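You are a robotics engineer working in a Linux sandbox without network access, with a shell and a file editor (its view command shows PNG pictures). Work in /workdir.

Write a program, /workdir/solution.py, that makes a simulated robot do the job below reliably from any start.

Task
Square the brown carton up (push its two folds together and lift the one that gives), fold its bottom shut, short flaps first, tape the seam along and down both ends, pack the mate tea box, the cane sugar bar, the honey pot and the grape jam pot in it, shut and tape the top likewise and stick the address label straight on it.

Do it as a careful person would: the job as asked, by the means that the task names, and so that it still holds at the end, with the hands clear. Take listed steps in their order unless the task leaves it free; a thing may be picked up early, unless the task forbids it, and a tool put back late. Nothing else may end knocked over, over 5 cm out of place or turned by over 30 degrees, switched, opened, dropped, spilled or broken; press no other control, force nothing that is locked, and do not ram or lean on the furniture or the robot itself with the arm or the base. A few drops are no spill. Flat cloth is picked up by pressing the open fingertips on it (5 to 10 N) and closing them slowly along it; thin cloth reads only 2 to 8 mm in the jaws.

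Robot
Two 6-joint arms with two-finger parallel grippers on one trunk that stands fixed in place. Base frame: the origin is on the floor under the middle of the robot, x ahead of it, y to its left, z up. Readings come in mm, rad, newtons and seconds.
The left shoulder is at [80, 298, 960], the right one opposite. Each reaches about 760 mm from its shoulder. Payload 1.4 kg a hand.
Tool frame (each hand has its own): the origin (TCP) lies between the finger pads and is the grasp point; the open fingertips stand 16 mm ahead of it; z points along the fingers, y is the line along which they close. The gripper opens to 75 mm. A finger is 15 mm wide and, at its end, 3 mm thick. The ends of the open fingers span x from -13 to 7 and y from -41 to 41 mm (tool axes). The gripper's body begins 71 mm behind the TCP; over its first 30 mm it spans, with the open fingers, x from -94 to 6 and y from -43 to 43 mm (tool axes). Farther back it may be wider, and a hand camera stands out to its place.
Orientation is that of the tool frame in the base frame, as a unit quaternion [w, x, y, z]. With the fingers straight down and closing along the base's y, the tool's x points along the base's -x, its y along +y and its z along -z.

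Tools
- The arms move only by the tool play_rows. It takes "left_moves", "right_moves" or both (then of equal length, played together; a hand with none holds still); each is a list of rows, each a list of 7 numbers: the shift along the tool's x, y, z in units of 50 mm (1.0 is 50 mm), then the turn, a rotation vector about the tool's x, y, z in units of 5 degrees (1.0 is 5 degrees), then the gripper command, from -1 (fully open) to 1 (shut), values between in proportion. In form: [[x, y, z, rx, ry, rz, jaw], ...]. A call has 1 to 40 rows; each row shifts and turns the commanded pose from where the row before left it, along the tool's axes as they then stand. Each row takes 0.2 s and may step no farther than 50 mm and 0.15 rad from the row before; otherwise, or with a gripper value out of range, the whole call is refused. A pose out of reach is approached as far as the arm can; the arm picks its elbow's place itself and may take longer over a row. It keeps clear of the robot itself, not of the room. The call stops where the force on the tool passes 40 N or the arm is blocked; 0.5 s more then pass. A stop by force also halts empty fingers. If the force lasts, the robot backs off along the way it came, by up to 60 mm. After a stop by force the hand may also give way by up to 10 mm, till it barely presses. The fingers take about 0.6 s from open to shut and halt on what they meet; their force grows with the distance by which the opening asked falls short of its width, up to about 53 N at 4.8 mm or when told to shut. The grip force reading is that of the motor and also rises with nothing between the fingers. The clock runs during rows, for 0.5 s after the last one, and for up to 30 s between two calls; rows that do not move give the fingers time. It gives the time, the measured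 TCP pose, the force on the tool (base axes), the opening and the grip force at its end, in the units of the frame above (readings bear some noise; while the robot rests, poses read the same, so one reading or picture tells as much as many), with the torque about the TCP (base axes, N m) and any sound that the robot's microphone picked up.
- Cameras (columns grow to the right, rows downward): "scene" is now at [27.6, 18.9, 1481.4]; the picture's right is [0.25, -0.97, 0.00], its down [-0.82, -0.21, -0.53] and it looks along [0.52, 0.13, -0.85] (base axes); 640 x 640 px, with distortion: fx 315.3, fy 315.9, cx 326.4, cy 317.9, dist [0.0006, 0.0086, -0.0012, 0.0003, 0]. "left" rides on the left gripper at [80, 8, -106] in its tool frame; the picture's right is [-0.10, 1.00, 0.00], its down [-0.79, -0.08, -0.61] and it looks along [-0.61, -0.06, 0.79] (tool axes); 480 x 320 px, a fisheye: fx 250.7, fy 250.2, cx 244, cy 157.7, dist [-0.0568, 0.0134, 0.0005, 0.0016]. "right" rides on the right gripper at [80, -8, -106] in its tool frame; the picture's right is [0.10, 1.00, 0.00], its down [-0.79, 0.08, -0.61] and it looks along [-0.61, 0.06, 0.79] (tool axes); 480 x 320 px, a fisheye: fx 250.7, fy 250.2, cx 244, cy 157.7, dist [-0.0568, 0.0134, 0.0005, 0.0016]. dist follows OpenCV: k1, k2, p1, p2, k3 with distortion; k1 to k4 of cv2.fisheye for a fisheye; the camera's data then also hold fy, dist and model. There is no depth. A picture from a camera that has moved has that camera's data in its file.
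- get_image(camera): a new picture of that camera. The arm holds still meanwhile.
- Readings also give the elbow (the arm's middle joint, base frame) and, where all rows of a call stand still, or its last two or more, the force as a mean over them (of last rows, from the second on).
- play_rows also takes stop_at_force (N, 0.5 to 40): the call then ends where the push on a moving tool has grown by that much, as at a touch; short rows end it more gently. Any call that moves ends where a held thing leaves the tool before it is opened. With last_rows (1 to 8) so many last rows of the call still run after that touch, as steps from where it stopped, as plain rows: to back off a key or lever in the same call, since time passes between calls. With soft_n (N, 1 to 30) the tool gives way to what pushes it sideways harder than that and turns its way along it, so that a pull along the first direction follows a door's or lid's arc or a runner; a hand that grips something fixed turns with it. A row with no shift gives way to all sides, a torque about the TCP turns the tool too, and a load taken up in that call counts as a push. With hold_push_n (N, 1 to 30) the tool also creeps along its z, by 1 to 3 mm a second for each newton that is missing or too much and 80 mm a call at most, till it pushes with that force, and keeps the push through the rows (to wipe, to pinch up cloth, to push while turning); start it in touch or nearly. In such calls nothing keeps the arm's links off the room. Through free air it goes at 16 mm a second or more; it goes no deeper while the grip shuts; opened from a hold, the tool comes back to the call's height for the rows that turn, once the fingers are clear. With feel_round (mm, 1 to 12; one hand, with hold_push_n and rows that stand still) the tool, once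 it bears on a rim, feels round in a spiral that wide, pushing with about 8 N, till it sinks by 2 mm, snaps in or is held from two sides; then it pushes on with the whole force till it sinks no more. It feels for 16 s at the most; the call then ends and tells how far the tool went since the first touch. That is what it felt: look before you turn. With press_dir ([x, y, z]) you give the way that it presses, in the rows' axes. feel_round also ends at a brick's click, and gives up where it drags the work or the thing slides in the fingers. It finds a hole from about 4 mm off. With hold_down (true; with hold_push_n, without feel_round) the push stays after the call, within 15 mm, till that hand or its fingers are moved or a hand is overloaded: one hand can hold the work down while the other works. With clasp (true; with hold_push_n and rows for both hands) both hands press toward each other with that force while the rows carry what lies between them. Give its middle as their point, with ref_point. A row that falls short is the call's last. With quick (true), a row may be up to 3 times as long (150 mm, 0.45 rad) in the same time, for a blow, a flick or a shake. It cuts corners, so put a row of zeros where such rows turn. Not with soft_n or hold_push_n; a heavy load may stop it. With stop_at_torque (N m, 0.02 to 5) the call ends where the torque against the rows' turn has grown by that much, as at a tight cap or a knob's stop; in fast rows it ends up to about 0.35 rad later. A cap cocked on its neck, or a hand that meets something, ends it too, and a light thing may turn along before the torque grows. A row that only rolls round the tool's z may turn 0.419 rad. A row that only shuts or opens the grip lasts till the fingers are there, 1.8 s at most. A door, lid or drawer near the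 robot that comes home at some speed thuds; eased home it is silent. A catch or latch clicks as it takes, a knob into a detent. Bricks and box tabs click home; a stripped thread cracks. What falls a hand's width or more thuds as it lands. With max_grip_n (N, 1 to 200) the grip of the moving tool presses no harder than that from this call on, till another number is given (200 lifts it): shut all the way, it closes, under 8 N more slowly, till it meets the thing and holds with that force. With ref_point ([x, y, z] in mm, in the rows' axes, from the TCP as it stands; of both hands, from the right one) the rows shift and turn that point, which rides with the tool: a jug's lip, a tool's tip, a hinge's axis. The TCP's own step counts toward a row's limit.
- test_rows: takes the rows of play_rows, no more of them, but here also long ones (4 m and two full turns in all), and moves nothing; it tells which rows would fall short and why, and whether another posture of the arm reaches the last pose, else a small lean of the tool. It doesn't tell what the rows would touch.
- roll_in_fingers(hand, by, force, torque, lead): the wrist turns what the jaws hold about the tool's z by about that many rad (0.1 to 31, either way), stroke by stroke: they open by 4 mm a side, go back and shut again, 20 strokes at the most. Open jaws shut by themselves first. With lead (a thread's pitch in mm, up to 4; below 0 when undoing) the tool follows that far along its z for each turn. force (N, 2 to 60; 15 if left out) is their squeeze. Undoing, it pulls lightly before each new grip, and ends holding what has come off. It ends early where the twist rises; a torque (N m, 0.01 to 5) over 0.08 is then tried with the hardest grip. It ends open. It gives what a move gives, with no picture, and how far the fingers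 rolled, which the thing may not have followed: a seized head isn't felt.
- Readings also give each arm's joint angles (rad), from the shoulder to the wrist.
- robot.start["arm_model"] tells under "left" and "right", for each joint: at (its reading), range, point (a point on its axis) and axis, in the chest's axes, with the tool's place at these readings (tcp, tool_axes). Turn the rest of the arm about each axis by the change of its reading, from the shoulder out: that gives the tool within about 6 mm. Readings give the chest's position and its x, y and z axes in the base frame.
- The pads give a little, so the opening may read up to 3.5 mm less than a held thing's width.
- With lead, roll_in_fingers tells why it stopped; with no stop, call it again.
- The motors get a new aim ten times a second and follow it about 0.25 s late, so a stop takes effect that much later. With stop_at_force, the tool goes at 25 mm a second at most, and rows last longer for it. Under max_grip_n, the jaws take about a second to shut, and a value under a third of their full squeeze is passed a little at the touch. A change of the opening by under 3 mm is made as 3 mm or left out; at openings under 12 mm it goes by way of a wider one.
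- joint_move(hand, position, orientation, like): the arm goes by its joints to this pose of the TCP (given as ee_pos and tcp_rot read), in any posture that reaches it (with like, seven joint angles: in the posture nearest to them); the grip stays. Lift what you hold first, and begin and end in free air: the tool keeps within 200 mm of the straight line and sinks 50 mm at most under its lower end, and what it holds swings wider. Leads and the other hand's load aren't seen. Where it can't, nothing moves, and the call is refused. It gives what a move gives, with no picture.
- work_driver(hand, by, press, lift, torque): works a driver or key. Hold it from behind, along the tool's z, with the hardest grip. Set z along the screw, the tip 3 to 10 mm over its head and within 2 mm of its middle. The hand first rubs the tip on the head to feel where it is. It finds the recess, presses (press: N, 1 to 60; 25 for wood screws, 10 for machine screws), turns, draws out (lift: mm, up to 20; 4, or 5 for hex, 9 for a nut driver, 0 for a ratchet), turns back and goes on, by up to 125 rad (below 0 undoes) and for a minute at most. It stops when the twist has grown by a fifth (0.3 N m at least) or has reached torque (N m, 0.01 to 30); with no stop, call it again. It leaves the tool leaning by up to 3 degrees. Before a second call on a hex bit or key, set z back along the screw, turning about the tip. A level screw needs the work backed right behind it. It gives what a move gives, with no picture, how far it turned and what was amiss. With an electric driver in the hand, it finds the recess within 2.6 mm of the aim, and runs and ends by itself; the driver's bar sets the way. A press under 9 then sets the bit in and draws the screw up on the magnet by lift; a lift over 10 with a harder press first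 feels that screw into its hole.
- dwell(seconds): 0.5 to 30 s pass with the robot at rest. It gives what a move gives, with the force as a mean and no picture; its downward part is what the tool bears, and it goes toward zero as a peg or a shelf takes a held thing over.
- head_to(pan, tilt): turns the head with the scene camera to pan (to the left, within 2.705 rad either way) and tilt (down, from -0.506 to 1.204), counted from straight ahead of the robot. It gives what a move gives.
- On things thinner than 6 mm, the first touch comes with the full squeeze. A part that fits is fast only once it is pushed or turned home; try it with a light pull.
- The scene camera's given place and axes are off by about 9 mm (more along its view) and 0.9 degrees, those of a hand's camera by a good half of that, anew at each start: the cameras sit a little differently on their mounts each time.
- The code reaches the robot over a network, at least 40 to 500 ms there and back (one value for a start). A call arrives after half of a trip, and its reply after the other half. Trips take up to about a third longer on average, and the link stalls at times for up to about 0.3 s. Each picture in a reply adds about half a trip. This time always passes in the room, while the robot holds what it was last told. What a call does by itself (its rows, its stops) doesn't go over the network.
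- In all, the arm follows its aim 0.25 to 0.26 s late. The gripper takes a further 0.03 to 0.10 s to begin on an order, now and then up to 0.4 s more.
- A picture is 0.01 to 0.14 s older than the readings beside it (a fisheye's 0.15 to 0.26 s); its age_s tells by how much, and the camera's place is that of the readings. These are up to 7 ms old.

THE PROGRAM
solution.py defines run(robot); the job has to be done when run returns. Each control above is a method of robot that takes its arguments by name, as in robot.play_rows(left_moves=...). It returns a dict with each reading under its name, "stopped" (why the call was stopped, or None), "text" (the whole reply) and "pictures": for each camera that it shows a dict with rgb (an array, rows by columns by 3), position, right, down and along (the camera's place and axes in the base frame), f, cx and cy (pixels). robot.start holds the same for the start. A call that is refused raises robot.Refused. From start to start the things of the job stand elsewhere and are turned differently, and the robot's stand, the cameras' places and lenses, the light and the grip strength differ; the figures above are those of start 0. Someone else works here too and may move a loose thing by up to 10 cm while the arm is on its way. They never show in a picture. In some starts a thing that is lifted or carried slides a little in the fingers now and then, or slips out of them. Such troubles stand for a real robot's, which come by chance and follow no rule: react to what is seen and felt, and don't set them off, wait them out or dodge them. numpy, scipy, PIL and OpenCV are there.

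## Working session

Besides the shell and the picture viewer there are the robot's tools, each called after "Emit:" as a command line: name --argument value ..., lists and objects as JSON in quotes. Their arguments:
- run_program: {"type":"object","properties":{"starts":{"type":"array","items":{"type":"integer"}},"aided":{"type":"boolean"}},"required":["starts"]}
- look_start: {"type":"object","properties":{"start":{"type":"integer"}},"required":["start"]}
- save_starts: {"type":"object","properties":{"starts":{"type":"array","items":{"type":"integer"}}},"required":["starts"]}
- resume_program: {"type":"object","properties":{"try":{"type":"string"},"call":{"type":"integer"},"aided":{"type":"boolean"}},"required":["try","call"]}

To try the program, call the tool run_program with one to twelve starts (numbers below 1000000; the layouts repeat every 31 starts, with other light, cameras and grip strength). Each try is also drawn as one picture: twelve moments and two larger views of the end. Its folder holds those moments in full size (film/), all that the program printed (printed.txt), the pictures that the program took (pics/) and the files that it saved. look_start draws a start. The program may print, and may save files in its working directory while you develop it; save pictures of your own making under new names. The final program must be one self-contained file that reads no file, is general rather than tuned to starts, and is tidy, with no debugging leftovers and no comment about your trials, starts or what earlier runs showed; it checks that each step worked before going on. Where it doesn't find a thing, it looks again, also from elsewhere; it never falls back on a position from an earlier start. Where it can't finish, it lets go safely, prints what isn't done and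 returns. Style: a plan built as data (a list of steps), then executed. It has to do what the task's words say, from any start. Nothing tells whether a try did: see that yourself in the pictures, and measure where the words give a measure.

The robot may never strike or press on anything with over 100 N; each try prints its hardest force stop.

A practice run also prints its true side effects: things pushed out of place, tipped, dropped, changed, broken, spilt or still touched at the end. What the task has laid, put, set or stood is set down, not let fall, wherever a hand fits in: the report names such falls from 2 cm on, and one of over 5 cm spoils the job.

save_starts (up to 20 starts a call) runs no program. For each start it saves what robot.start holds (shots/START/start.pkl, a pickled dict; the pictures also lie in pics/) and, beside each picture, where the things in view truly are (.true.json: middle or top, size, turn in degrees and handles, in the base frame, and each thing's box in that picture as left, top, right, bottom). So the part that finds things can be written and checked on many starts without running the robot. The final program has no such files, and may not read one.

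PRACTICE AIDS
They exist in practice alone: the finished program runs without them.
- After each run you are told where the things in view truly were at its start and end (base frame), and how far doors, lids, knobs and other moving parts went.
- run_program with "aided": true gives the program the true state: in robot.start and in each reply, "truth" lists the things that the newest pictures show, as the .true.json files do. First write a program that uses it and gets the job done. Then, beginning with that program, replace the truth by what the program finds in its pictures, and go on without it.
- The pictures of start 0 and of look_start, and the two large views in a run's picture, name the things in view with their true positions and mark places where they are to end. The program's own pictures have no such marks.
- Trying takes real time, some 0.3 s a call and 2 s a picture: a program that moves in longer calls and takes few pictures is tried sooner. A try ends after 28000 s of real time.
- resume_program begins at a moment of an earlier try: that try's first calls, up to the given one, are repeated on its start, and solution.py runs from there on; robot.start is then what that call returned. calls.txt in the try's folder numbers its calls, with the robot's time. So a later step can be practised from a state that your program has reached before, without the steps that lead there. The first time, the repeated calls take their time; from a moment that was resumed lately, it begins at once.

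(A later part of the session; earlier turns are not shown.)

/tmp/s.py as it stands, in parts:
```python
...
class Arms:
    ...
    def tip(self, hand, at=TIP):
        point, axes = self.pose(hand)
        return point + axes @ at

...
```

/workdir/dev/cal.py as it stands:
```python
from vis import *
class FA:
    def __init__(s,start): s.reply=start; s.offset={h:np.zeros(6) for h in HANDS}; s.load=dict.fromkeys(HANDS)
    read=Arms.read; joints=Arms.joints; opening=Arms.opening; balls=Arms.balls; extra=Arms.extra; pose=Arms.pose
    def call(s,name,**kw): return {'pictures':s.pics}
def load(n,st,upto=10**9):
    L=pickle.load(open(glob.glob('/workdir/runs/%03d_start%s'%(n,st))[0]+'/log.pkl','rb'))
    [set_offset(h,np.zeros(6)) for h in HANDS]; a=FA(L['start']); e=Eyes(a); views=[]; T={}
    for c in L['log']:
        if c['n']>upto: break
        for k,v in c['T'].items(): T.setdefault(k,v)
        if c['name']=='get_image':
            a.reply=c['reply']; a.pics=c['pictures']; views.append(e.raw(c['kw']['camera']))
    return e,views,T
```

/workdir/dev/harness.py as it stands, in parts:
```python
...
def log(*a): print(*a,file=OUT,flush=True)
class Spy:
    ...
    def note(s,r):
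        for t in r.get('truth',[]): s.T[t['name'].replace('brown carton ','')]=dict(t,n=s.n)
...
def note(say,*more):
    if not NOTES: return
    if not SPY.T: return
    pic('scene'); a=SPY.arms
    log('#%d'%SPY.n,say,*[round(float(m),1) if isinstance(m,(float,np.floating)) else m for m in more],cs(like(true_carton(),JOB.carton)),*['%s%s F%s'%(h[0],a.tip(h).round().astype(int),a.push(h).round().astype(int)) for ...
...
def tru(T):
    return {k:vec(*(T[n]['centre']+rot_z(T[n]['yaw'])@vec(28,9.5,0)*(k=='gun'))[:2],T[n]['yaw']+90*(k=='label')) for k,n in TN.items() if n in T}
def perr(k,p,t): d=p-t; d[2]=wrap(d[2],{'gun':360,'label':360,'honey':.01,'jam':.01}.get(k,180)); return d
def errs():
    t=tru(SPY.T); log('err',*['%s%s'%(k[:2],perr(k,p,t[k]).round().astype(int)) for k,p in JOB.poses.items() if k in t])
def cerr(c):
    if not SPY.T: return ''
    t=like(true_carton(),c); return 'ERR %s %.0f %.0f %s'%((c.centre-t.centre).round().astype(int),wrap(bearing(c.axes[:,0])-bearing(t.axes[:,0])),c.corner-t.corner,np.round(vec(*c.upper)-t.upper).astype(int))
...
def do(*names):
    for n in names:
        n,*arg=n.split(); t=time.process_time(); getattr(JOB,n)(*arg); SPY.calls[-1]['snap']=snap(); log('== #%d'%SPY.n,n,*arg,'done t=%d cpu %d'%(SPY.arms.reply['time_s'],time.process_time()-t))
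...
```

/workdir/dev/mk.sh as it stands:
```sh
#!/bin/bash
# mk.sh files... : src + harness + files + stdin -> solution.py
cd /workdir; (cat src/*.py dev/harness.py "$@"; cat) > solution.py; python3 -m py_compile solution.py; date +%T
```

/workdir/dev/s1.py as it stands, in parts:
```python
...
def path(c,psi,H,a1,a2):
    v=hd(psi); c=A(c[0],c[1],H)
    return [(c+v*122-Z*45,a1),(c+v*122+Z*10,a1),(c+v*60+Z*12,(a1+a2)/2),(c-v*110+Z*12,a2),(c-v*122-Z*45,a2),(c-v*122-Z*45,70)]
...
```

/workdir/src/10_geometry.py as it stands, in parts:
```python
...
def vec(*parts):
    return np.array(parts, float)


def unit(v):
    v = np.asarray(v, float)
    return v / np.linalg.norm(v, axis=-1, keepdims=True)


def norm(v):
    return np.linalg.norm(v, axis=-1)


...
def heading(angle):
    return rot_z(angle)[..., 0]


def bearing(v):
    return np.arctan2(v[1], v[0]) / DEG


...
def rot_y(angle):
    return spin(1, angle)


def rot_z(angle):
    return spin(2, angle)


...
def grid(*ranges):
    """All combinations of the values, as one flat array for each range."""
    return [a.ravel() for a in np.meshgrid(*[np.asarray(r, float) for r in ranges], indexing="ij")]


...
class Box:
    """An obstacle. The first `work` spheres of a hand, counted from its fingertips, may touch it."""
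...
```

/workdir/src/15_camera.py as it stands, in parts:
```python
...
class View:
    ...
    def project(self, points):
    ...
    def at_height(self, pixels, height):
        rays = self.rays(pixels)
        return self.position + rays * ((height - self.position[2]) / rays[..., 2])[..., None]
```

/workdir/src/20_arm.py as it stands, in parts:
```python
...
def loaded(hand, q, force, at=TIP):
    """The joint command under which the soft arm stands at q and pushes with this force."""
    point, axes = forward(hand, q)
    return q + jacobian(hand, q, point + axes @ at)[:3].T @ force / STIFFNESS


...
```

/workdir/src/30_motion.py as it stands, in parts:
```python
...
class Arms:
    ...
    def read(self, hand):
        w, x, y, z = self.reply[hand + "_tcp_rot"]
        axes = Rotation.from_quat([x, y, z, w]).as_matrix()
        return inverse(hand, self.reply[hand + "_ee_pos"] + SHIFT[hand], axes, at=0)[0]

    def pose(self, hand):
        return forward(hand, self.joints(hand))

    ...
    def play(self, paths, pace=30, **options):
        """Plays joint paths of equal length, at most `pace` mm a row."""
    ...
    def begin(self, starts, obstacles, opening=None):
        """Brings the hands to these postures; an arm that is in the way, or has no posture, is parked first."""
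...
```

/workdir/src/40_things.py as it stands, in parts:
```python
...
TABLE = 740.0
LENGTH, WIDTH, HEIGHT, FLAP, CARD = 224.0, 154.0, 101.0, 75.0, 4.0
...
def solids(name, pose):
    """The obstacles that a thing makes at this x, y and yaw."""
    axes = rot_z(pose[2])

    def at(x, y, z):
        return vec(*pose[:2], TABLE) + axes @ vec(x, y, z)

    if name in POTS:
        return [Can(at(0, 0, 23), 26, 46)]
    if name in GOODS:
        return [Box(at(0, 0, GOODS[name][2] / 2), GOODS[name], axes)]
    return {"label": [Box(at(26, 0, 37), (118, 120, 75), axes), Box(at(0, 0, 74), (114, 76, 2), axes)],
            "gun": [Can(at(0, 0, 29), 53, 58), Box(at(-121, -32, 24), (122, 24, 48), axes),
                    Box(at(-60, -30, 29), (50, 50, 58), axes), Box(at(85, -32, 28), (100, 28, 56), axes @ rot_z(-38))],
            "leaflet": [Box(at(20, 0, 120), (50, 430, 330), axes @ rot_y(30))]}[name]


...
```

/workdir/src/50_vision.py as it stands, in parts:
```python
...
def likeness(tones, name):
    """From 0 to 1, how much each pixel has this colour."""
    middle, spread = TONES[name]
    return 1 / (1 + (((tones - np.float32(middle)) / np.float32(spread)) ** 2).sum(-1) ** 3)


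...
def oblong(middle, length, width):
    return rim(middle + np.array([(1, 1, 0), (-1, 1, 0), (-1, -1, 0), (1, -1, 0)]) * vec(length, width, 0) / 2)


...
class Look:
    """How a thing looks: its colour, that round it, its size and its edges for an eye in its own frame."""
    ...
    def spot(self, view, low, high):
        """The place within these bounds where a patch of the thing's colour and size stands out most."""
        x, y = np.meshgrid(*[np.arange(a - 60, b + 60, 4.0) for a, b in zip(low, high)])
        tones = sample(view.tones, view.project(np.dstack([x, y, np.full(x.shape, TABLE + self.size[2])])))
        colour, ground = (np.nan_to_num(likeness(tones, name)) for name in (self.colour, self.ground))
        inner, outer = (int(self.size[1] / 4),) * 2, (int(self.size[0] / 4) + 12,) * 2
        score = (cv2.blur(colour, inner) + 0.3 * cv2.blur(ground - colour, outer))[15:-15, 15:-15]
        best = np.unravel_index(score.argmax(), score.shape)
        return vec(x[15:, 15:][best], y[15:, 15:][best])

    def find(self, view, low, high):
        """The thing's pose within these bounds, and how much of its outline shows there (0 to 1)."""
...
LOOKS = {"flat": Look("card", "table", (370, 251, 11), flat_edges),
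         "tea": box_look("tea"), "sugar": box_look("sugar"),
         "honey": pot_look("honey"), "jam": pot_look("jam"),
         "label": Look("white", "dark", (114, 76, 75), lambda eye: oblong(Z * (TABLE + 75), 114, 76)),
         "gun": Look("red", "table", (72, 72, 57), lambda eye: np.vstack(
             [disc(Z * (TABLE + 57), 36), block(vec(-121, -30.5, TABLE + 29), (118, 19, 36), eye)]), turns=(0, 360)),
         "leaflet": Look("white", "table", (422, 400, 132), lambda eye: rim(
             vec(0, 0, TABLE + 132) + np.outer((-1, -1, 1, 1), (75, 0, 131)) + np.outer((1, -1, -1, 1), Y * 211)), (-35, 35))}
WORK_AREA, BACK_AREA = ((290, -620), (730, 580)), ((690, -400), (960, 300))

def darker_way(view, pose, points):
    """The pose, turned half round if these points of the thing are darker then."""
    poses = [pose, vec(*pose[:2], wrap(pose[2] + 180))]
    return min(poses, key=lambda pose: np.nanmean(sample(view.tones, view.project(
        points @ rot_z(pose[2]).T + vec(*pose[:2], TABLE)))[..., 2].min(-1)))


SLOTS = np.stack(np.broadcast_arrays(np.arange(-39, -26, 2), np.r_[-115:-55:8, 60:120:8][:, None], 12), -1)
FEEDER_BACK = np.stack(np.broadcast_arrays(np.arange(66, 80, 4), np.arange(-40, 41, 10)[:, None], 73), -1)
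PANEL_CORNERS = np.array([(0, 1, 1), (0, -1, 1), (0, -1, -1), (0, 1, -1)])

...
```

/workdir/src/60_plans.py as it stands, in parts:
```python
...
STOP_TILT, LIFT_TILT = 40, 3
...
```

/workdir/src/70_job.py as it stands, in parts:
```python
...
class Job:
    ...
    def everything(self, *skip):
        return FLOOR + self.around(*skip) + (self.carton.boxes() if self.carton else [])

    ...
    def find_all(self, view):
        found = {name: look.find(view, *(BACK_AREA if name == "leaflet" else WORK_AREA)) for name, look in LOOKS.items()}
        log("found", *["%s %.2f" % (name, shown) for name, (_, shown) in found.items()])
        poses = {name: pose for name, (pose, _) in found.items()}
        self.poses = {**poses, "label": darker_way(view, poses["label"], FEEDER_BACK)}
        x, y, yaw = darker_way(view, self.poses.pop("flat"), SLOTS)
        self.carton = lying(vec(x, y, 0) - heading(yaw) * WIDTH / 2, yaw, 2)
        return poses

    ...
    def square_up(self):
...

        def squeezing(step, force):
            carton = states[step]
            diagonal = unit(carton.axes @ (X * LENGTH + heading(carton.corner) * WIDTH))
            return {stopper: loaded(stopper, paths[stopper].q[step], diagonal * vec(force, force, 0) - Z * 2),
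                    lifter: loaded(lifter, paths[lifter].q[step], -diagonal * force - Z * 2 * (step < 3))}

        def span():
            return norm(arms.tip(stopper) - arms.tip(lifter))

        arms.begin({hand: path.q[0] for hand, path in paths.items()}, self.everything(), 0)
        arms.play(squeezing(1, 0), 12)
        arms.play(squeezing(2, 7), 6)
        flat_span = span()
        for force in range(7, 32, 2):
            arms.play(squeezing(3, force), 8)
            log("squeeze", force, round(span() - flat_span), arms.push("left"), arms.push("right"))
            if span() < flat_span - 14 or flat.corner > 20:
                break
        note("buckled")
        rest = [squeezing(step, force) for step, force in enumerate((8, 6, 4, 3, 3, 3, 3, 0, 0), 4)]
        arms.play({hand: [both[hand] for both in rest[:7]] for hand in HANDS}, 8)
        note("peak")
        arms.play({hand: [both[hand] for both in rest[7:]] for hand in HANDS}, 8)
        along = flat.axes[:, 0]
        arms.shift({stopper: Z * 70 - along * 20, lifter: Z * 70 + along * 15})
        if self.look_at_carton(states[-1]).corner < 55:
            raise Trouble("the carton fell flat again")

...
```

View /workdir/v/a.png

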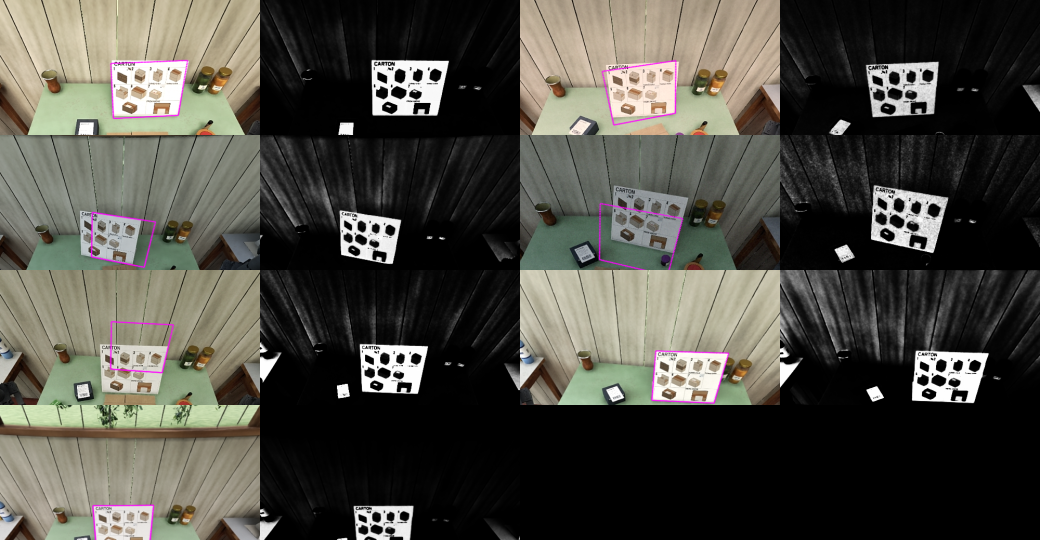

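```bash
cd /workdir; python3 - <<'EOF'
def sub(f,a,b,n=1):
    s=open(f).read(); assert s.count(a)>=1,(f,a); open(f,'w').write(s.replace(a,b,n))
f='src/50_vision.py'
sub(f,'''        inner, outer = (int(self.size[1] / 4),) * 2, (int(self.size[0] / 4) + 12,) * 2
''','''        inner, outer = (int(self.size[1] / 4),) * 2, (int(self.size[0] / 4) + 12,) * 2
        colour = cv2.morphologyEx(colour ** 2, cv2.MORPH_CLOSE, np.ones((inner[0] // 4,) * 2))
''')
sub(f,'''FEEDER_BACK = np.stack(np.broadcast_arrays(np.arange(66, 80, 4), np.arange(-40, 41, 10)[:, None], 73), -1)
''','')
sub(f,'''lambda eye: oblong(Z * (TABLE + 75), 114, 76)),''','''lambda eye: oblong(Z * (TABLE + 75), 114, 76), turns=(-85, 85)),''')
sub(f,'''def darker_way(view, pose, points):
    """The pose, turned half round if these points of the thing are darker then."""''','''def right_way_round(view, pose):
    """The flat carton's pose, turned half round if the slots between its flaps show there."""
    slots = np.stack(np.broadcast_arrays(np.arange(-39, -26, 2), np.r_[-115:-55:8, 60:120:8][:, None], 12), -1)''')
sub(f,"        points @ rot_z(pose[2]).T + vec(*pose[:2], TABLE)","        slots @ rot_z(pose[2]).T + vec(*pose[:2], TABLE)")
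sub(f,'''SLOTS = np.stack(np.broadcast_arrays(np.arange(-39, -26, 2), np.r_[-115:-55:8, 60:120:8][:, None], 12), -1)
''','')
f='src/70_job.py'
sub(f,'''        self.poses = {**poses, "label": darker_way(view, poses["label"], FEEDER_BACK)}
        x, y, yaw = darker_way(view, self.poses.pop("flat"), SLOTS)
''','''        x, y, yaw = poses["flat"] = right_way_round(view, poses["flat"])
        self.poses = {name: pose for name, pose in poses.items() if name != "flat"}
''')
EOF
cd dev; cat > t.py <<'EOF'
from cal import *
for n,st in ((60,8),(60,12),(60,13),(60,18),(59,10),(59,16),(59,20)):
    e,views,T=load(n,st,6); v=views[0]; t=tru(T); F={k:l.find(v,*(BACK_AREA if k=='leaflet' else WORK_AREA)) for k,l in LOOKS.items()}
    print(F['leaflet'][0],'%.2f'%F['leaflet'][1],*['%s%s'%(k[:2],perr(k,F[k][0],t[k]).round().astype(int)) for k in t])
EOF
OMP_NUM_THREADS=1 python3 t.py
```

```text
[ 795.4 -177.5    7.9] 0.22 fl[-2 12  2] te[-5 13  1] su[-4 15 -1] ho[-5 13  0] ja[-7 15  0] la[-2 14  1] gu[ 1 19 -2]
[944.5 -12.7   5.8] 0.24 fl[-7  7  1] te[-11  -5   0] su[-14  -8  -1] ho[-6  4  0] ja[-10   7   0] la[-13  -4   0] gu[ 4  9 -1]
[771.9 -12.7 -14.6] 0.47 fl[ 7 12  0] te[-2  7  1] su[ 0 11  1] ho[ 5 15  0] ja[ 3 16  0] la[ 1 10  1] gu[14 19 -1]
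[676.   11.2 -16.4] 0.15 fl[14 -5  1] te[15 -6  1] su[17 -4  0] ho[ 8 -4  0] ja[ 4 -4  0] la[13 -7  0] gu[13 -1 -2]
[727.1 -37.8   0.9] 0.50 fl[-9 -8  1] te[-10  -9   0] su[-9 -5  0] ho[-15   7   0] ja[-19   7   0] la[-13  -6   0] gu[-11  13  -2]
[ 804.4 -212.5    3.3] 0.87 fl[10 -1  2] te[12  2  0] su[14  3 -1] ho[4 3 0] ja[3 6 0] la[14  0  0] gu[10  6 -3]
[785.3 -38.1   1.5] 0.59 fl[-1 -9  1] te[-4 -3 -2] su[-2 -4 -2] ho[-10   3   0] ja[-11   3   0] la[-3 -6 -1] gu[-3  8 -1]
```

```bash
cd /workdir; python3 - <<'EOF'
def sub(f,a,b,n=1):
    s=open(f).read(); assert s.count(a)>=1,(f,a); open(f,'w').write(s.replace(a,b,n))
f='src/50_vision.py'
sub(f,'''        colour = cv2.morphologyEx(colour ** 2, cv2.MORPH_CLOSE, np.ones((inner[0] // 4,) * 2))
''','')
s=open(f).read(); a=s.index(',\n         "leaflet": Look('); b=s.index('def right_way_round')
s=s[:a]+'''}
WORK_AREA = ((290, -620), (730, 580))


def find_leaflet(view):
    """The middle of the foot of the biggest white thing behind the work, and its yaw."""
    behind = np.zeros(view.rgb.shape[:2], np.uint8)
    corners = np.column_stack(grid((600, 1150), (-550, 500), (TABLE, TABLE + 280)))
    cv2.fillConvexPoly(behind, cv2.convexHull(view.project(corners).astype(np.int32)), 1)
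    _, labels, stats, _ = cv2.connectedComponentsWithStats(behind * (likeness(view.tones, "white") > 0.6))
    pixels = np.argwhere(labels == 1 + stats[1:, cv2.CC_STAT_AREA].argmax())[:, ::-1]
    left, right = view.at_height(pixels[(pixels @ np.array([(-0.6, 0.6), (1, 1)])).argmax(0)], TABLE)
    return vec(*(left + right)[:2] / 2, bearing(left - right) - 90)


'''+s[b:]
open(f,'w').write(s)
sub('src/40_things.py','[Box(at(20, 0, 120), (50, 430, 330), axes @ rot_y(30))]','[Box(at(92, 0, 120), (50, 430, 330), axes @ rot_y(30))]')
f='src/70_job.py'
sub(f,'look.find(view, *(BACK_AREA if name == "leaflet" else WORK_AREA))','look.find(view, *WORK_AREA)')
sub(f,'''if name != "flat"}
''','''if name != "flat"} | {"leaflet": find_leaflet(view)}
''')
EOF
cd dev; cat > t.py <<'EOF'
from cal import *
for n,st in ((60,8),(60,12),(60,13),(60,18),(59,10),(59,16),(59,20)):
    e,views,T=load(n,st,6); v=views[0]; print(find_leaflet(v))
EOF
OMP_NUM_THREADS=1 python3 t.py
```

```text
[ 749.9 -177.6   -0.1]
[758.5 -34.6   4.2]
[729.   90.4 -13. ]
[780.2 -22.  -17. ]
[657.7 -42.6   0.9]
[ 732.2 -215.8    3.4]
[719.5 -38.8   1.2]
```

```bash
cd /workdir; python3 - <<'EOF'
def sub(f,a,b,n=1):
    s=open(f).read(); assert s.count(a)>=1,(f,a); open(f,'w').write(s.replace(a,b,n))
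f='src/70_job.py'
s=open(f).read(); a=s.index('        def squeezing(step, force):'); b=s.index('        note("buckled")')
s=s[:a]+'''        def squeezing(step, force):
            carton = states[step]
            diagonal = unit(carton.axes @ (X * LENGTH + heading(carton.corner) * WIDTH))
            down = Z * (2 + force / 4) * (step < 6)
            return {stopper: loaded(stopper, paths[stopper].q[step], diagonal * vec(force, force, 0) - down),
                    lifter: loaded(lifter, paths[lifter].q[step], -diagonal * force - Z * (step < 3))}

        def span():
            return norm(arms.tip(stopper) - arms.tip(lifter))

        arms.begin({hand: path.q[0] for hand, path in paths.items()}, self.everything(), 0)
        arms.play(squeezing(1, 0), 12)
        note("down")
        arms.play(squeezing(2, 2), 6)
        note("touch", span())
        arms.play(squeezing(2, 7), 6)
        note("7", span())
        flat_span = span()
        for force in range(7, 34, 2):
            arms.play(squeezing(3, force), 8)
            note("squeeze", force, round(span() - flat_span))
            if span() < flat_span - 14 or flat.corner > 20:
                break
'''+s[b:].replace('        note("buckled")\n','')
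open(f,'w').write(s)
EOF
dev/mk.sh <<'EOF'
import os
def main(a):
    global STOP_TILT,LIFT_TILT
    st=int(os.getcwd().split('start')[-1]); STOP_TILT,LIFT_TILT=((30,3),(30,25))[st%2]
    do('survey'); errs(); log(cerr(JOB.carton)); do('square_up')
EOF
```

```text
09:09:35
```

Emit:
run_program --starts '[0,3,8,5]' --aided true

```text
start 0: the program ran to its end; ended at 155 s after 73 calls; force stops 0; side effects: none; picture: runs/061_start0/film.png
truly, at the start (base frame, mm): mate tea box middle [347.0, 433.0, 761.0], turned -77.0 degrees; brown carton inside top [416.0, 163.0, 818.0], turned -98.0 degrees; cane sugar bar middle [457.0, 488.0, 758.0], turned -33.0 degrees; honey pot middle [359.0, -201.0, 763.0], turned 124.0 degrees; grape jam pot middle [531.0, -196.0, 763.0], turned -28.0 degrees; address label middle [633.0, 322.0, 815.0], turned -121.0 degrees; brown carton back bottom flap middle [352.0, 20.0, 751.0], turned to 0.0 degrees (shut 90.0, open 0.0); brown carton back wall middle [440.0, 8.0, 751.0], turned to 178.0 degrees (shut 90.0, open 0.0); brown carton left bottom flap middle [381.0, 203.0, 748.0], turned to 0.0 degrees (shut 90.0, open 0.0); brown carton front bottom flap middle [373.0, 169.0, 742.0], turned to 0.0 degrees (shut 90.0, open 0.0); brown carton left wall middle [465.0, 192.0, 748.0], turned to 2.0 degrees (shut 90.0, open 0.0); brown carton back top flap middle [528.0, -4.0, 751.0], turned to 0.0 degrees (shut 90.0, open 0.0); brown carton left top flap middle [550.0, 180.0, 748.0], turned to 0.0 degrees (shut 90.0, open 0.0); brown carton front top flap middle [549.0, 145.0, 742.0], turned to 0.0 degrees (shut 90.0, open 0.0); label feeder middle [655.0, 308.0, 777.0], turned -121.0 degrees
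truly, at the end (base frame, mm): brown carton middle [440.0, -33.0, 742.0], turned -100.0 degrees; mate tea box middle [347.0, 433.0, 761.0], turned -77.0 degrees; brown carton inside top [396.0, -25.0, 818.0], turned -100.0 degrees; cane sugar bar middle [457.0, 488.0, 758.0], turned -33.0 degrees; honey pot middle [359.0, -201.0, 763.0], turned 124.0 degrees; grape jam pot middle [531.0, -196.0, 763.0], turned -28.0 degrees; address label middle [633.0, 322.0, 815.0], turned -121.0 degrees; brown carton right bottom flap middle [335.0, -140.0, 817.0], turned to -0.0 degrees (shut 90.0, open 0.0); red tape gun middle [503.0, -366.0, 769.0], turned 2.0 degrees; brown carton right wall middle [419.0, -154.0, 818.0], turned to 81.3 degrees (shut 90.0, open 0.0); brown carton right top flap middle [503.0, -168.0, 817.0], turned to -0.0 degrees (shut 90.0, open 0.0); brown carton back bottom flap middle [348.0, -40.0, 894.0], turned to 0.0 degrees (shut 90.0, open 0.0); brown carton left bottom flap middle [373.0, 81.0, 818.0], turned to 0.0 degrees (shut 90.0, open 0.0); brown carton back wall middle [436.0, -55.0, 894.0], turned to 98.7 degrees (shut 90.0, open 0.0)
truly, parts that move: brown carton back bottom flap turns from 90 (shut) to 0 (open) degrees: 0 at the start, 0 to 0 on the way, 0 at the end; brown carton back wall turns from 90 (shut) to 0 (open) degrees: 178 at the start, 45.6 to 178 on the way, 98.7 at the end; brown carton left bottom flap turns from 90 (shut) to 0 (open) degrees: 0 at the start, 0 to 0 on the way, 0 at the end; brown carton front bottom flap turns from 90 (shut) to 0 (open) degrees: 0 at the start, 0 to 0.4 on the way, 0.4 at the end; brown carton left wall turns from 90 (shut) to 0 (open) degrees: 2 at the start, 2 to 134.4 on the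 way, 81.3 at the end; brown carton back top flap turns from 90 (shut) to 0 (open) degrees: 0 at the start, 0 to 0 on the way, 0 at the end; brown carton left top flap turns from 90 (shut) to 0 (open) degrees: 0 at the start, 0 to 0 on the way, 0 at the end; brown carton front top flap turns from 90 (shut) to 0 (open) degrees: 0 at the start, 0 to 0.1 on the way, 0.1 at the end

start 3: the program ran to its end; ended at 86 s after 31 calls; force stops 0; side effects: none; picture: runs/061_start3/film.png
truly, at the start (base frame, mm): mate tea box middle [409.0, 335.0, 761.0], turned -157.0 degrees; brown carton inside top [445.0, 98.0, 818.0], turned -108.0 degrees; cane sugar bar middle [422.0, 521.0, 758.0], turned -105.0 degrees; honey pot middle [410.0, -232.0, 763.0], turned 86.0 degrees; grape jam pot middle [624.0, -195.0, 763.0], turned -119.0 degrees; address label middle [520.0, 316.0, 815.0], turned -97.0 degrees; brown carton back bottom flap middle [357.0, -31.0, 751.0], turned to 0.0 degrees (shut 90.0, open 0.0); brown carton right bottom flap middle [350.0, -66.0, 744.0], turned to -0.0 degrees (shut 90.0, open 0.0); brown carton back wall middle [442.0, -58.0, 751.0], turned to 178.0 degrees (shut 90.0, open 0.0); brown carton front bottom flap middle [402.0, 112.0, 742.0], turned to 0.0 degrees (shut 90.0, open 0.0); brown carton left bottom flap middle [417.0, 144.0, 748.0], turned to 0.0 degrees (shut 90.0, open 0.0); brown carton back top flap middle [527.0, -85.0, 751.0], turned to 0.0 degrees (shut 90.0, open 0.0); brown carton left wall middle [498.0, 118.0, 748.0], turned to 2.0 degrees (shut 90.0, open 0.0); brown carton front top flap middle [572.0, 58.0, 742.0], turned to 0.0 degrees (shut 90.0, open 0.0); brown carton left top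 flap middle [579.0, 93.0, 748.0], turned to 0.0 degrees (shut 90.0, open 0.0); red tape gun middle [504.0, -366.0, 769.0], turned 2.0 degrees
truly, at the end (base frame, mm): brown carton middle [487.0, 85.0, 742.0], turned -108.0 degrees; mate tea box middle [409.0, 335.0, 761.0], turned -157.0 degrees; brown carton inside top [445.0, 98.0, 818.0], turned -108.0 degrees; cane sugar bar middle [422.0, 521.0, 758.0], turned -105.0 degrees; honey pot middle [410.0, -232.0, 763.0], turned 86.0 degrees; grape jam pot middle [624.0, -195.0, 763.0], turned -119.0 degrees; address label middle [520.0, 316.0, 815.0], turned -97.0 degrees; red tape gun middle [504.0, -366.0, 769.0], turned 2.0 degrees; label feeder middle [546.0, 313.0, 777.0], turned -97.0 degrees; brown carton left bottom flap middle [417.0, 144.0, 748.0], turned to 0.0 degrees (shut 90.0, open 0.0)
truly, parts that move: brown carton back bottom flap turns from 90 (shut) to 0 (open) degrees: 0 at the start, 0 to 0 on the way, 0 at the end; brown carton right bottom flap turns from 90 (shut) to 0 (open) degrees: -0 at the start, -0 to -0 on the way, -0 at the end; brown carton back wall turns from 90 (shut) to 0 (open) degrees: 178 at the start, 178 to 178 on the way, 178 at the end; brown carton front bottom flap turns from 90 (shut) to 0 (open) degrees: 0 at the start, 0 to 0 on the way, 0 at the end; brown carton left bottom flap turns from 90 (shut) to 0 (open) degrees: 0 at the start, 0 to 0 on the way, 0 at the end; brown carton back top flap turns from 90 (shut) to 0 (open) degrees: 0 at the start, 0 to 0 on the way, 0 at the end; brown carton left wall turns from 90 (shut) to 0 (open) degrees: 2 at the start, 2 to 2 on the way, 2 at the end; brown carton front top flap turns from 90 (shut) to 0 (open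) degrees: 0 at the start, 0 to 0 on the way, 0 at the end
CRASH

start 8: the program ran to its end; ended at 127 s after 62 calls; force stops 1, the hardest at 40 N; side effects: none; picture: runs/061_start8/film.png
truly, at the start (base frame, mm): brown carton middle [480.0, -55.0, 742.0], turned -90.0 degrees; mate tea box middle [357.0, 211.0, 761.0], turned 78.0 degrees; brown carton inside top [435.0, -55.0, 818.0], turned -90.0 degrees; cane sugar bar middle [467.0, 302.0, 758.0], turned -64.0 degrees; honey pot middle [345.0, -399.0, 763.0], turned 40.0 degrees; grape jam pot middle [521.0, -390.0, 763.0], turned 67.0 degrees; address label middle [565.0, 160.0, 815.0], turned -90.0 degrees; brown carton back bottom flap middle [391.0, -205.0, 751.0], turned to 0.0 degrees (shut 90.0, open 0.0); brown carton back wall middle [480.0, -205.0, 751.0], turned to 178.0 degrees (shut 90.0, open 0.0); brown carton front bottom flap middle [391.0, -55.0, 742.0], turned to 0.0 degrees (shut 90.0, open 0.0); brown carton left bottom flap middle [395.0, -20.0, 748.0], turned to 0.0 degrees (shut 90.0, open 0.0); brown carton back top flap middle [569.0, -205.0, 751.0], turned to 0.0 degrees (shut 90.0, open 0.0); brown carton left wall middle [480.0, -20.0, 748.0], turned to 2.0 degrees (shut 90.0, open 0.0); brown carton front top flap middle [569.0, -55.0, 742.0], turned to 0.0 degrees (shut 90.0, open 0.0); brown carton left top flap middle [565.0, -20.0, 748.0], turned to 0.0 degrees (shut 90.0, open 0.0); red tape gun middle [503.0, -516.0, 769.0], turned 2.0 degrees
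truly, at the end (base frame, mm): brown carton middle [484.0, -66.0, 742.0], turned -89.0 degrees; mate tea box middle [357.0, 211.0, 761.0], turned 78.0 degrees; brown carton inside top [440.0, -67.0, 819.0], turned -89.0 degrees; cane sugar bar middle [467.0, 302.0, 758.0], turned -64.0 degrees; honey pot middle [345.0, -399.0, 763.0], turned 40.0 degrees; grape jam pot middle [521.0, -390.0, 763.0], turned 67.0 degrees; address label middle [565.0, 160.0, 815.0], turned -90.0 degrees; brown carton left bottom flap middle [399.0, -32.0, 748.0], turned to 0.1 degrees (shut 90.0, open 0.0); brown carton left wall middle [484.0, -31.0, 748.0], turned to 2.0 degrees (shut 90.0, open 0.0); brown carton front bottom flap middle [396.0, -68.0, 742.0], turned to -0.0 degrees (shut 90.0, open 0.0); brown carton back wall middle [487.0, -216.0, 751.0], turned to 178.0 degrees (shut 90.0, open 0.0); brown carton left top flap middle [569.0, -29.0, 748.0], turned to 0.1 degrees (shut 90.0, open 0.0); brown carton back bottom flap middle [399.0, -218.0, 751.0], turned to 0.4 degrees (shut 90.0, open 0.0); brown carton front top flap middle [573.0, -64.0, 742.0], turned to -0.0 degrees (shut 90.0, open 0.0); label feeder middle [591.0, 160.0, 777.0], turned -90.0 degrees; brown carton back top flap middle [576.0, -214.0, 751.0], turned to 0.4 degrees (shut 90.0, open 0.0)
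truly, parts that move: brown carton back bottom flap turns from 90 (shut) to 0 (open) degrees: 0 at the start, 0 to 0.4 on the way, 0.4 at the end; brown carton back wall turns from 90 (shut) to 0 (open) degrees: 178 at the start, 178 to 178 on the way, 178 at the end; brown carton front bottom flap turns from 90 (shut) to 0 (open) degrees: 0 at the start, 0 to 0 on the way, -0 at the end; brown carton left bottom flap turns from 90 (shut) to 0 (open) degrees: 0 at the start, 0 to 0.1 on the way, 0.1 at the end; brown carton back top flap turns from 90 (shut) to 0 (open) degrees: 0 at the start, 0 to 0.4 on the way, 0.4 at the end; brown carton left wall turns from 90 (shut) to 0 (open) degrees: 2 at the start, 2 to 2 on the way, 2 at the end; brown carton front top flap turns from 90 (shut) to 0 (open) degrees: 0 at the start, 0 to 0 on the way, -0 at the end; brown carton left top flap turns from 90 (shut) to 0 (open) degrees: 0 at the start, 0 to 0.1 on the way, 0.1 at the end
CRASH

start 5: the program ran to its end; ended at 168 s after 75 calls; force stops 0; side effects: none; picture: runs/061_start5/film.png
truly, at the start (base frame, mm): brown carton middle [423.0, -1.0, 742.0], turned -76.0 degrees; mate tea box middle [645.0, 262.0, 761.0], turned -159.0 degrees; brown carton inside top [380.0, -11.0, 818.0], turned -76.0 degrees; cane sugar bar middle [397.0, 318.0, 758.0], turned 39.0 degrees; honey pot middle [362.0, -393.0, 763.0], turned 47.0 degrees; grape jam pot middle [581.0, -316.0, 763.0], turned 133.0 degrees; address label middle [689.0, 104.0, 815.0], turned -81.0 degrees; red tape gun middle [504.0, -516.0, 769.0], turned 2.0 degrees; brown carton right bottom flap middle [385.0, -201.0, 744.0], turned to -0.0 degrees (shut 90.0, open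 0.0); brown carton back bottom flap middle [373.0, -167.0, 751.0], turned to 0.0 degrees (shut 90.0, open 0.0); brown carton right wall middle [468.0, -180.0, 744.0], turned to 2.0 degrees (shut 90.0, open 0.0)
truly, at the end (base frame, mm): brown carton middle [442.0, -90.0, 742.0], turned -76.0 degrees; mate tea box middle [645.0, 262.0, 761.0], turned -159.0 degrees; brown carton inside top [399.0, -101.0, 818.0], turned -76.0 degrees; cane sugar bar middle [397.0, 318.0, 758.0], turned 39.0 degrees; honey pot middle [362.0, -393.0, 763.0], turned 47.0 degrees; grape jam pot middle [581.0, -316.0, 763.0], turned 133.0 degrees; address label middle [689.0, 104.0, 815.0], turned -81.0 degrees; brown carton back bottom flap middle [390.0, -247.0, 801.0], turned to 0.0 degrees (shut 90.0, open 0.0); brown carton right bottom flap middle [404.0, -286.0, 770.0], turned to -0.0 degrees (shut 90.0, open 0.0); brown carton back wall middle [476.0, -225.0, 801.0], turned to 158.3 degrees (shut 90.0, open 0.0); red tape gun middle [504.0, -516.0, 769.0], turned 2.0 degrees
truly, parts that move: brown carton right bottom flap turns from 90 (shut) to 0 (open) degrees: -0 at the start, -0 to -0 on the way, -0 at the end; brown carton back bottom flap turns from 90 (shut) to 0 (open) degrees: 0 at the start, 0 to 0 on the way, 0 at the end; brown carton right wall turns from 90 (shut) to 0 (open) degrees: 2 at the start, 2 to 2 on the way, 2 at the end; brown carton left top flap turns from 90 (shut) to 0 (open) degrees: 0 at the start, 0 to 0 on the way, 0 at the end; brown carton left wall turns from 90 (shut) to 0 (open) degrees: 2 at the start, 2 to 66.4 on the way, 21.7 at the end; brown carton front top flap turns from 90 (shut) to 0 (open) degrees: 0 at the start, 0 to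 0.2 on the way, 0.2 at the end; brown carton left bottom flap turns from 90 (shut) to 0 (open) degrees: 0 at the start, 0 to 0 on the way, 0 at the end; brown carton front bottom flap turns from 90 (shut) to 0 (open) degrees: 0 at the start, 0 to 0.2 on the way, 0.2 at the end
CRASH
```

```bash
cd /workdir; for P in $(ls -d runs/* | tail -4); do echo "--- $P"; grep -v found $P/out.txt | sed -E 's/ up \[[^]]*\]//; s/ U\[.*\] L\[[^]]*\]//; s/ +/ /g' | cut -c1-150; done
```

```text
--- runs/061_start0
calibrated 0.4967256300493299
== #31 survey done t=69 cpu 17
err te[-6 4 1] su[-6 6 1] ho[-1 -2 0] ja[-4 1 0] la[-5 5 0] gu[ 9 1 -1]
ERR [-2 1 7] 2 0 [0 0 0 0]
#35 down C[450 82 747] yaw -98 corner 2 l[440 300 740] F[ 0 -1 -1] r[ 396 -127 748] F[ 0 0 -1] 
#37 touch 377.5 C[450 82 747] yaw -98 corner 2 l[440 279 740] F[ 0 -2 -3] r[402 -97 749] F[ 0 0 -1] 
#39 7 366.0 C[451 85 747] yaw -98 corner 2 l[438 272 740] F[-1 -6 -3] r[402 -92 749] F[ 1 5 -1] 
#41 squeeze 7 0 C[451 85 757] yaw -98 corner 2 l[438 272 740] F[-1 -6 -3] r[402 -91 770] F[0 5 2] 
#43 squeeze 9 -1 C[451 86 758] yaw -98 corner 2 l[437 272 740] F[-1 -8 -3] r[403 -91 772] F[0 6 1] 
#45 squeeze 11 -2 C[452 86 759] yaw -98 corner 2 l[438 271 741] F[ -1 -10 -4] r[403 -90 774] F[1 9 0] 
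#47 squeeze 13 -3 C[452 86 759] yaw -98 corner 2 l[437 270 741] F[ -1 -12 -4] r[404 -89 774] F[ 1 10 0] 
#49 squeeze 15 -4 C[452 86 759] yaw -98 corner 2 l[437 270 741] F[ -1 -13 -5] r[404 -89 774] F[ 1 12 0] 
#51 squeeze 17 -5 C[452 86 760] yaw -98 corner 2 l[437 270 741] F[ -2 -15 -5] r[404 -88 776] F[ 1 14 -1] 
#53 squeeze 19 -7 C[452 87 759] yaw -98 corner 11 l[437 270 741] F[ -2 -17 -6] r[403 -86 775] F[ 2 16 0] 
#55 squeeze 21 -9 C[452 87 759] yaw -98 corner 12 l[437 269 741] F[ -2 -19 -6] r[404 -85 776] F[ 2 18 -1] 
#57 squeeze 23 -10 C[452 87 760] yaw -98 corner 12 l[436 268 741] F[ -3 -21 -6] r[404 -84 777] F[ 2 20 -1] 
#59 squeeze 25 -11 C[452 87 760] yaw -98 corner 12 l[436 268 741] F[ -3 -23 -7] r[404 -84 778] F[ 2 22 -2] 
#61 squeeze 27 -12 C[452 87 760] yaw -98 corner 13 l[436 267 741] F[ -3 -25 -7] r[405 -83 779] F[ 2 24 -2] 
#63 squeeze 29 -13 C[452 87 761] yaw -98 corner 13 l[436 267 742] F[ -3 -27 -8] r[405 -82 780] F[ 3 26 -3] 
#65 squeeze 31 -15 C[453 88 762] yaw -97 corner 14 l[436 267 741] F[ -4 -29 -8] r[406 -81 782] F[ 3 28 -3] 
#68 peak C[454 40 822] yaw -100 corner 134 l[431 132 757] F[-1 -3 0] r[411 -21 871] F[ 1 3 -8] 
#73 LOOK 0.99 C[436 -44 818] yaw -99 corner 82 ERR [-1 0 0] 0 0 [ 0 -1 0 -1]
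== #73 square_up done t=154 cpu 16
--- runs/061_start3
calibrated 0.5049588756088893
== #31 survey done t=71 cpu 19
err te[-2 0 -1] su[-2 3 0] ho[-2 -1 0] ja[-5 1 0] la[-1 1 0] gu[ 5 1 -1]
ERR [1 0 8] 2 0 [0 0 0 0]
CRASH Trouble('there is no room or reach to square the carton up') [('main', 1602), ('do', 1585), ('square_up', 1354), ('sound', 1212)]
--- runs/061_start5
calibrated 0.4427182971021219
== #31 survey done t=70 cpu 19
err te[-3 2 -3] su[-2 3 -2] ho[-2 -1 0] ja[-6 1 0] la[-2 1 0] gu[ 3 3 -1]
ERR [-1 -1 -2] 2 0 [0 0 0 0]
#35 down C[442 -74 747] yaw -76 corner 2 l[382 134 741] F[ 0 -1 -2] r[ 495 -281 747] F[ 0 0 -1] 
#37 touch 376.3 C[441 -73 747] yaw -76 corner 2 l[388 112 741] F[ 1 -2 -1] r[ 481 -253 742] F[0 0 0] 
#39 7 366.0 C[441 -71 747] yaw -76 corner 2 l[391 107 743] F[ 1 -5 -2] r[ 480 -248 744] F[-1 4 0] 
#41 squeeze 7 0 C[440 -71 759] yaw -76 corner 2 l[391 107 743] F[ 1 -5 -2] r[ 479 -247 769] F[-1 5 1] 
#43 squeeze 9 -1 C[441 -70 761] yaw -76 corner 2 l[391 107 744] F[ 2 -7 -3] r[ 479 -246 771] F[-2 6 1] 
#45 squeeze 11 -2 C[441 -70 762] yaw -76 corner 2 l[391 107 743] F[ 2 -9 -3] r[ 479 -245 772] F[-2 8 0] 
#47 squeeze 13 -3 C[441 -70 762] yaw -76 corner 2 l[391 106 743] F[ 3 -10 -3] r[ 479 -245 772] F[-2 10 0] 
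#49 squeeze 15 -5 C[441 -70 761] yaw -76 corner 2 l[392 105 744] F[ 3 -12 -4] r[ 479 -244 772] F[-3 12 0] 
#51 squeeze 17 -6 C[441 -70 762] yaw -76 corner 2 l[392 105 744] F[ 4 -14 -4] r[ 478 -243 774] F[-3 14 -1] 
#53 squeeze 19 -7 C[441 -70 762] yaw -76 corner 2 l[392 105 744] F[ 4 -16 -5] r[ 478 -243 774] F[-4 16 -1] 
#55 squeeze 21 -8 C[441 -70 762] yaw -76 corner 2 l[392 104 744] F[ 5 -18 -5] r[ 478 -242 774] F[-5 18 -1] 
#57 squeeze 23 -9 C[441 -70 762] yaw -76 corner 2 l[392 104 744] F[ 5 -20 -5] r[ 478 -241 774] F[-5 20 -1] 
#59 squeeze 25 -10 C[441 -70 762] yaw -76 corner 2 l[392 104 745] F[ 6 -22 -6] r[ 477 -241 774] F[-6 21 -1] 
#61 squeeze 27 -11 C[441 -70 762] yaw -76 corner 2 l[392 103 744] F[ 6 -23 -6] r[ 477 -240 774] F[-6 23 -1] 
#63 squeeze 29 -13 C[441 -70 762] yaw -76 corner 2 l[393 103 745] F[ 7 -25 -6] r[ 476 -239 773] F[-7 25 -1] 
#65 squeeze 31 -14 C[441 -70 762] yaw -76 corner 2 l[393 103 745] F[ 7 -27 -7] r[ 476 -238 775] F[-7 27 -2] 
#67 squeeze 33 -17 C[440 -68 764] yaw -76 corner 15 l[393 102 745] F[ 7 -29 -7] r[ 474 -236 779] F[-8 29 -3] 
#70 peak C[458 -98 855] yaw -75 corner 64 l[421 9 741] F[ 4 -17 -9] r[ 478 -197 849] F[-1 4 -3] 
#75 LOOK 0.96 C[ 458 -159 771] yaw -76 corner 22 ERR [-1 -2 0] 0 0 [0 0 0 0]
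CRASH Trouble('the carton fell flat again') [('dev_run', 1593), ('main', 1602), ('do', 1585), ('square_up', 1387)]
--- runs/061_start8
calibrated 0.4019576415736379
== #31 survey done t=63 cpu 21
err te[-3 0 1] su[-4 0 0] ho[-4 -3 0] ja[-4 -2 0] la[-2 0 0] gu[ 4 0 -2]
ERR [-1 -3 -2] 2 0 [0 0 0 0]
#35 down C[ 480 -130 748] yaw -90 corner 2 l[437 84 741] F[ 1 -1 -3] r[ 455 -346 746] F[ 0 0 -1] 
#37 touch 377.5 C[ 480 -131 747] yaw -90 corner 2 l[438 61 740] F[ 1 -2 -3] r[ 451 -316 742] F[0 0 2] 
#39 7 367.0 C[ 481 -129 748] yaw -90 corner 2 l[437 54 741] F[ 1 -6 -3] r[ 453 -313 743] F[0 4 1] 
#41 squeeze 7 0 C[ 481 -129 760] yaw -90 corner 2 l[438 54 741] F[ 1 -6 -3] r[ 452 -311 769] F[0 5 2] 
#43 squeeze 9 -2 C[ 481 -128 762] yaw -90 corner 2 l[437 53 741] F[ 1 -8 -4] r[ 453 -310 771] F[0 6 1] 
#45 squeeze 11 -4 C[ 482 -128 762] yaw -90 corner 2 l[437 53 741] F[ 1 -10 -4] r[ 453 -309 772] F[0 8 0] 
#47 squeeze 13 -5 C[ 481 -128 762] yaw -90 corner 2 l[437 52 741] F[ 1 -12 -5] r[ 452 -309 771] F[ 0 10 0] 
#49 squeeze 15 -6 C[ 481 -128 762] yaw -90 corner 2 l[437 51 741] F[ 1 -13 -5] r[ 452 -308 772] F[ 0 12 0] 
#51 squeeze 17 -8 C[ 481 -128 762] yaw -90 corner 2 l[436 51 742] F[ 1 -16 -6] r[ 452 -307 772] F[-1 14 0] 
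#53 squeeze 19 -9 C[ 481 -128 762] yaw -90 corner 2 l[436 50 742] F[ 1 -17 -6] r[ 453 -306 771] F[-1 16 0] 
#55 squeeze 21 -11 C[ 481 -128 762] yaw -90 corner 2 l[436 49 742] F[ 1 -19 -6] r[ 453 -305 772] F[-1 18 -1] 
#57 squeeze 23 -12 C[ 482 -128 762] yaw -90 corner 2 l[436 49 742] F[ 1 -21 -7] r[ 453 -304 772] F[-1 19 -1] 
#59 squeeze 25 -14 C[ 481 -128 762] yaw -90 corner 2 l[436 48 743] F[ 1 -23 -8] r[ 452 -303 772] F[-1 21 -1] 
#61 squeeze 27 -15 C[ 482 -128 763] yaw -90 corner 2 l[436 48 742] F[ 1 -25 -8] r[ 453 -302 772] F[-1 23 -1] 
#62 STOP stopped in row 37 (left hand): the force on the tool passed its limit at 40 N (the readings are from after the stop); the commanded pose is n
CRASH Trouble('an arm was stopped on its way') [('main', 1602), ('do', 1585), ('square_up', 1381), ('play', 455)]
```

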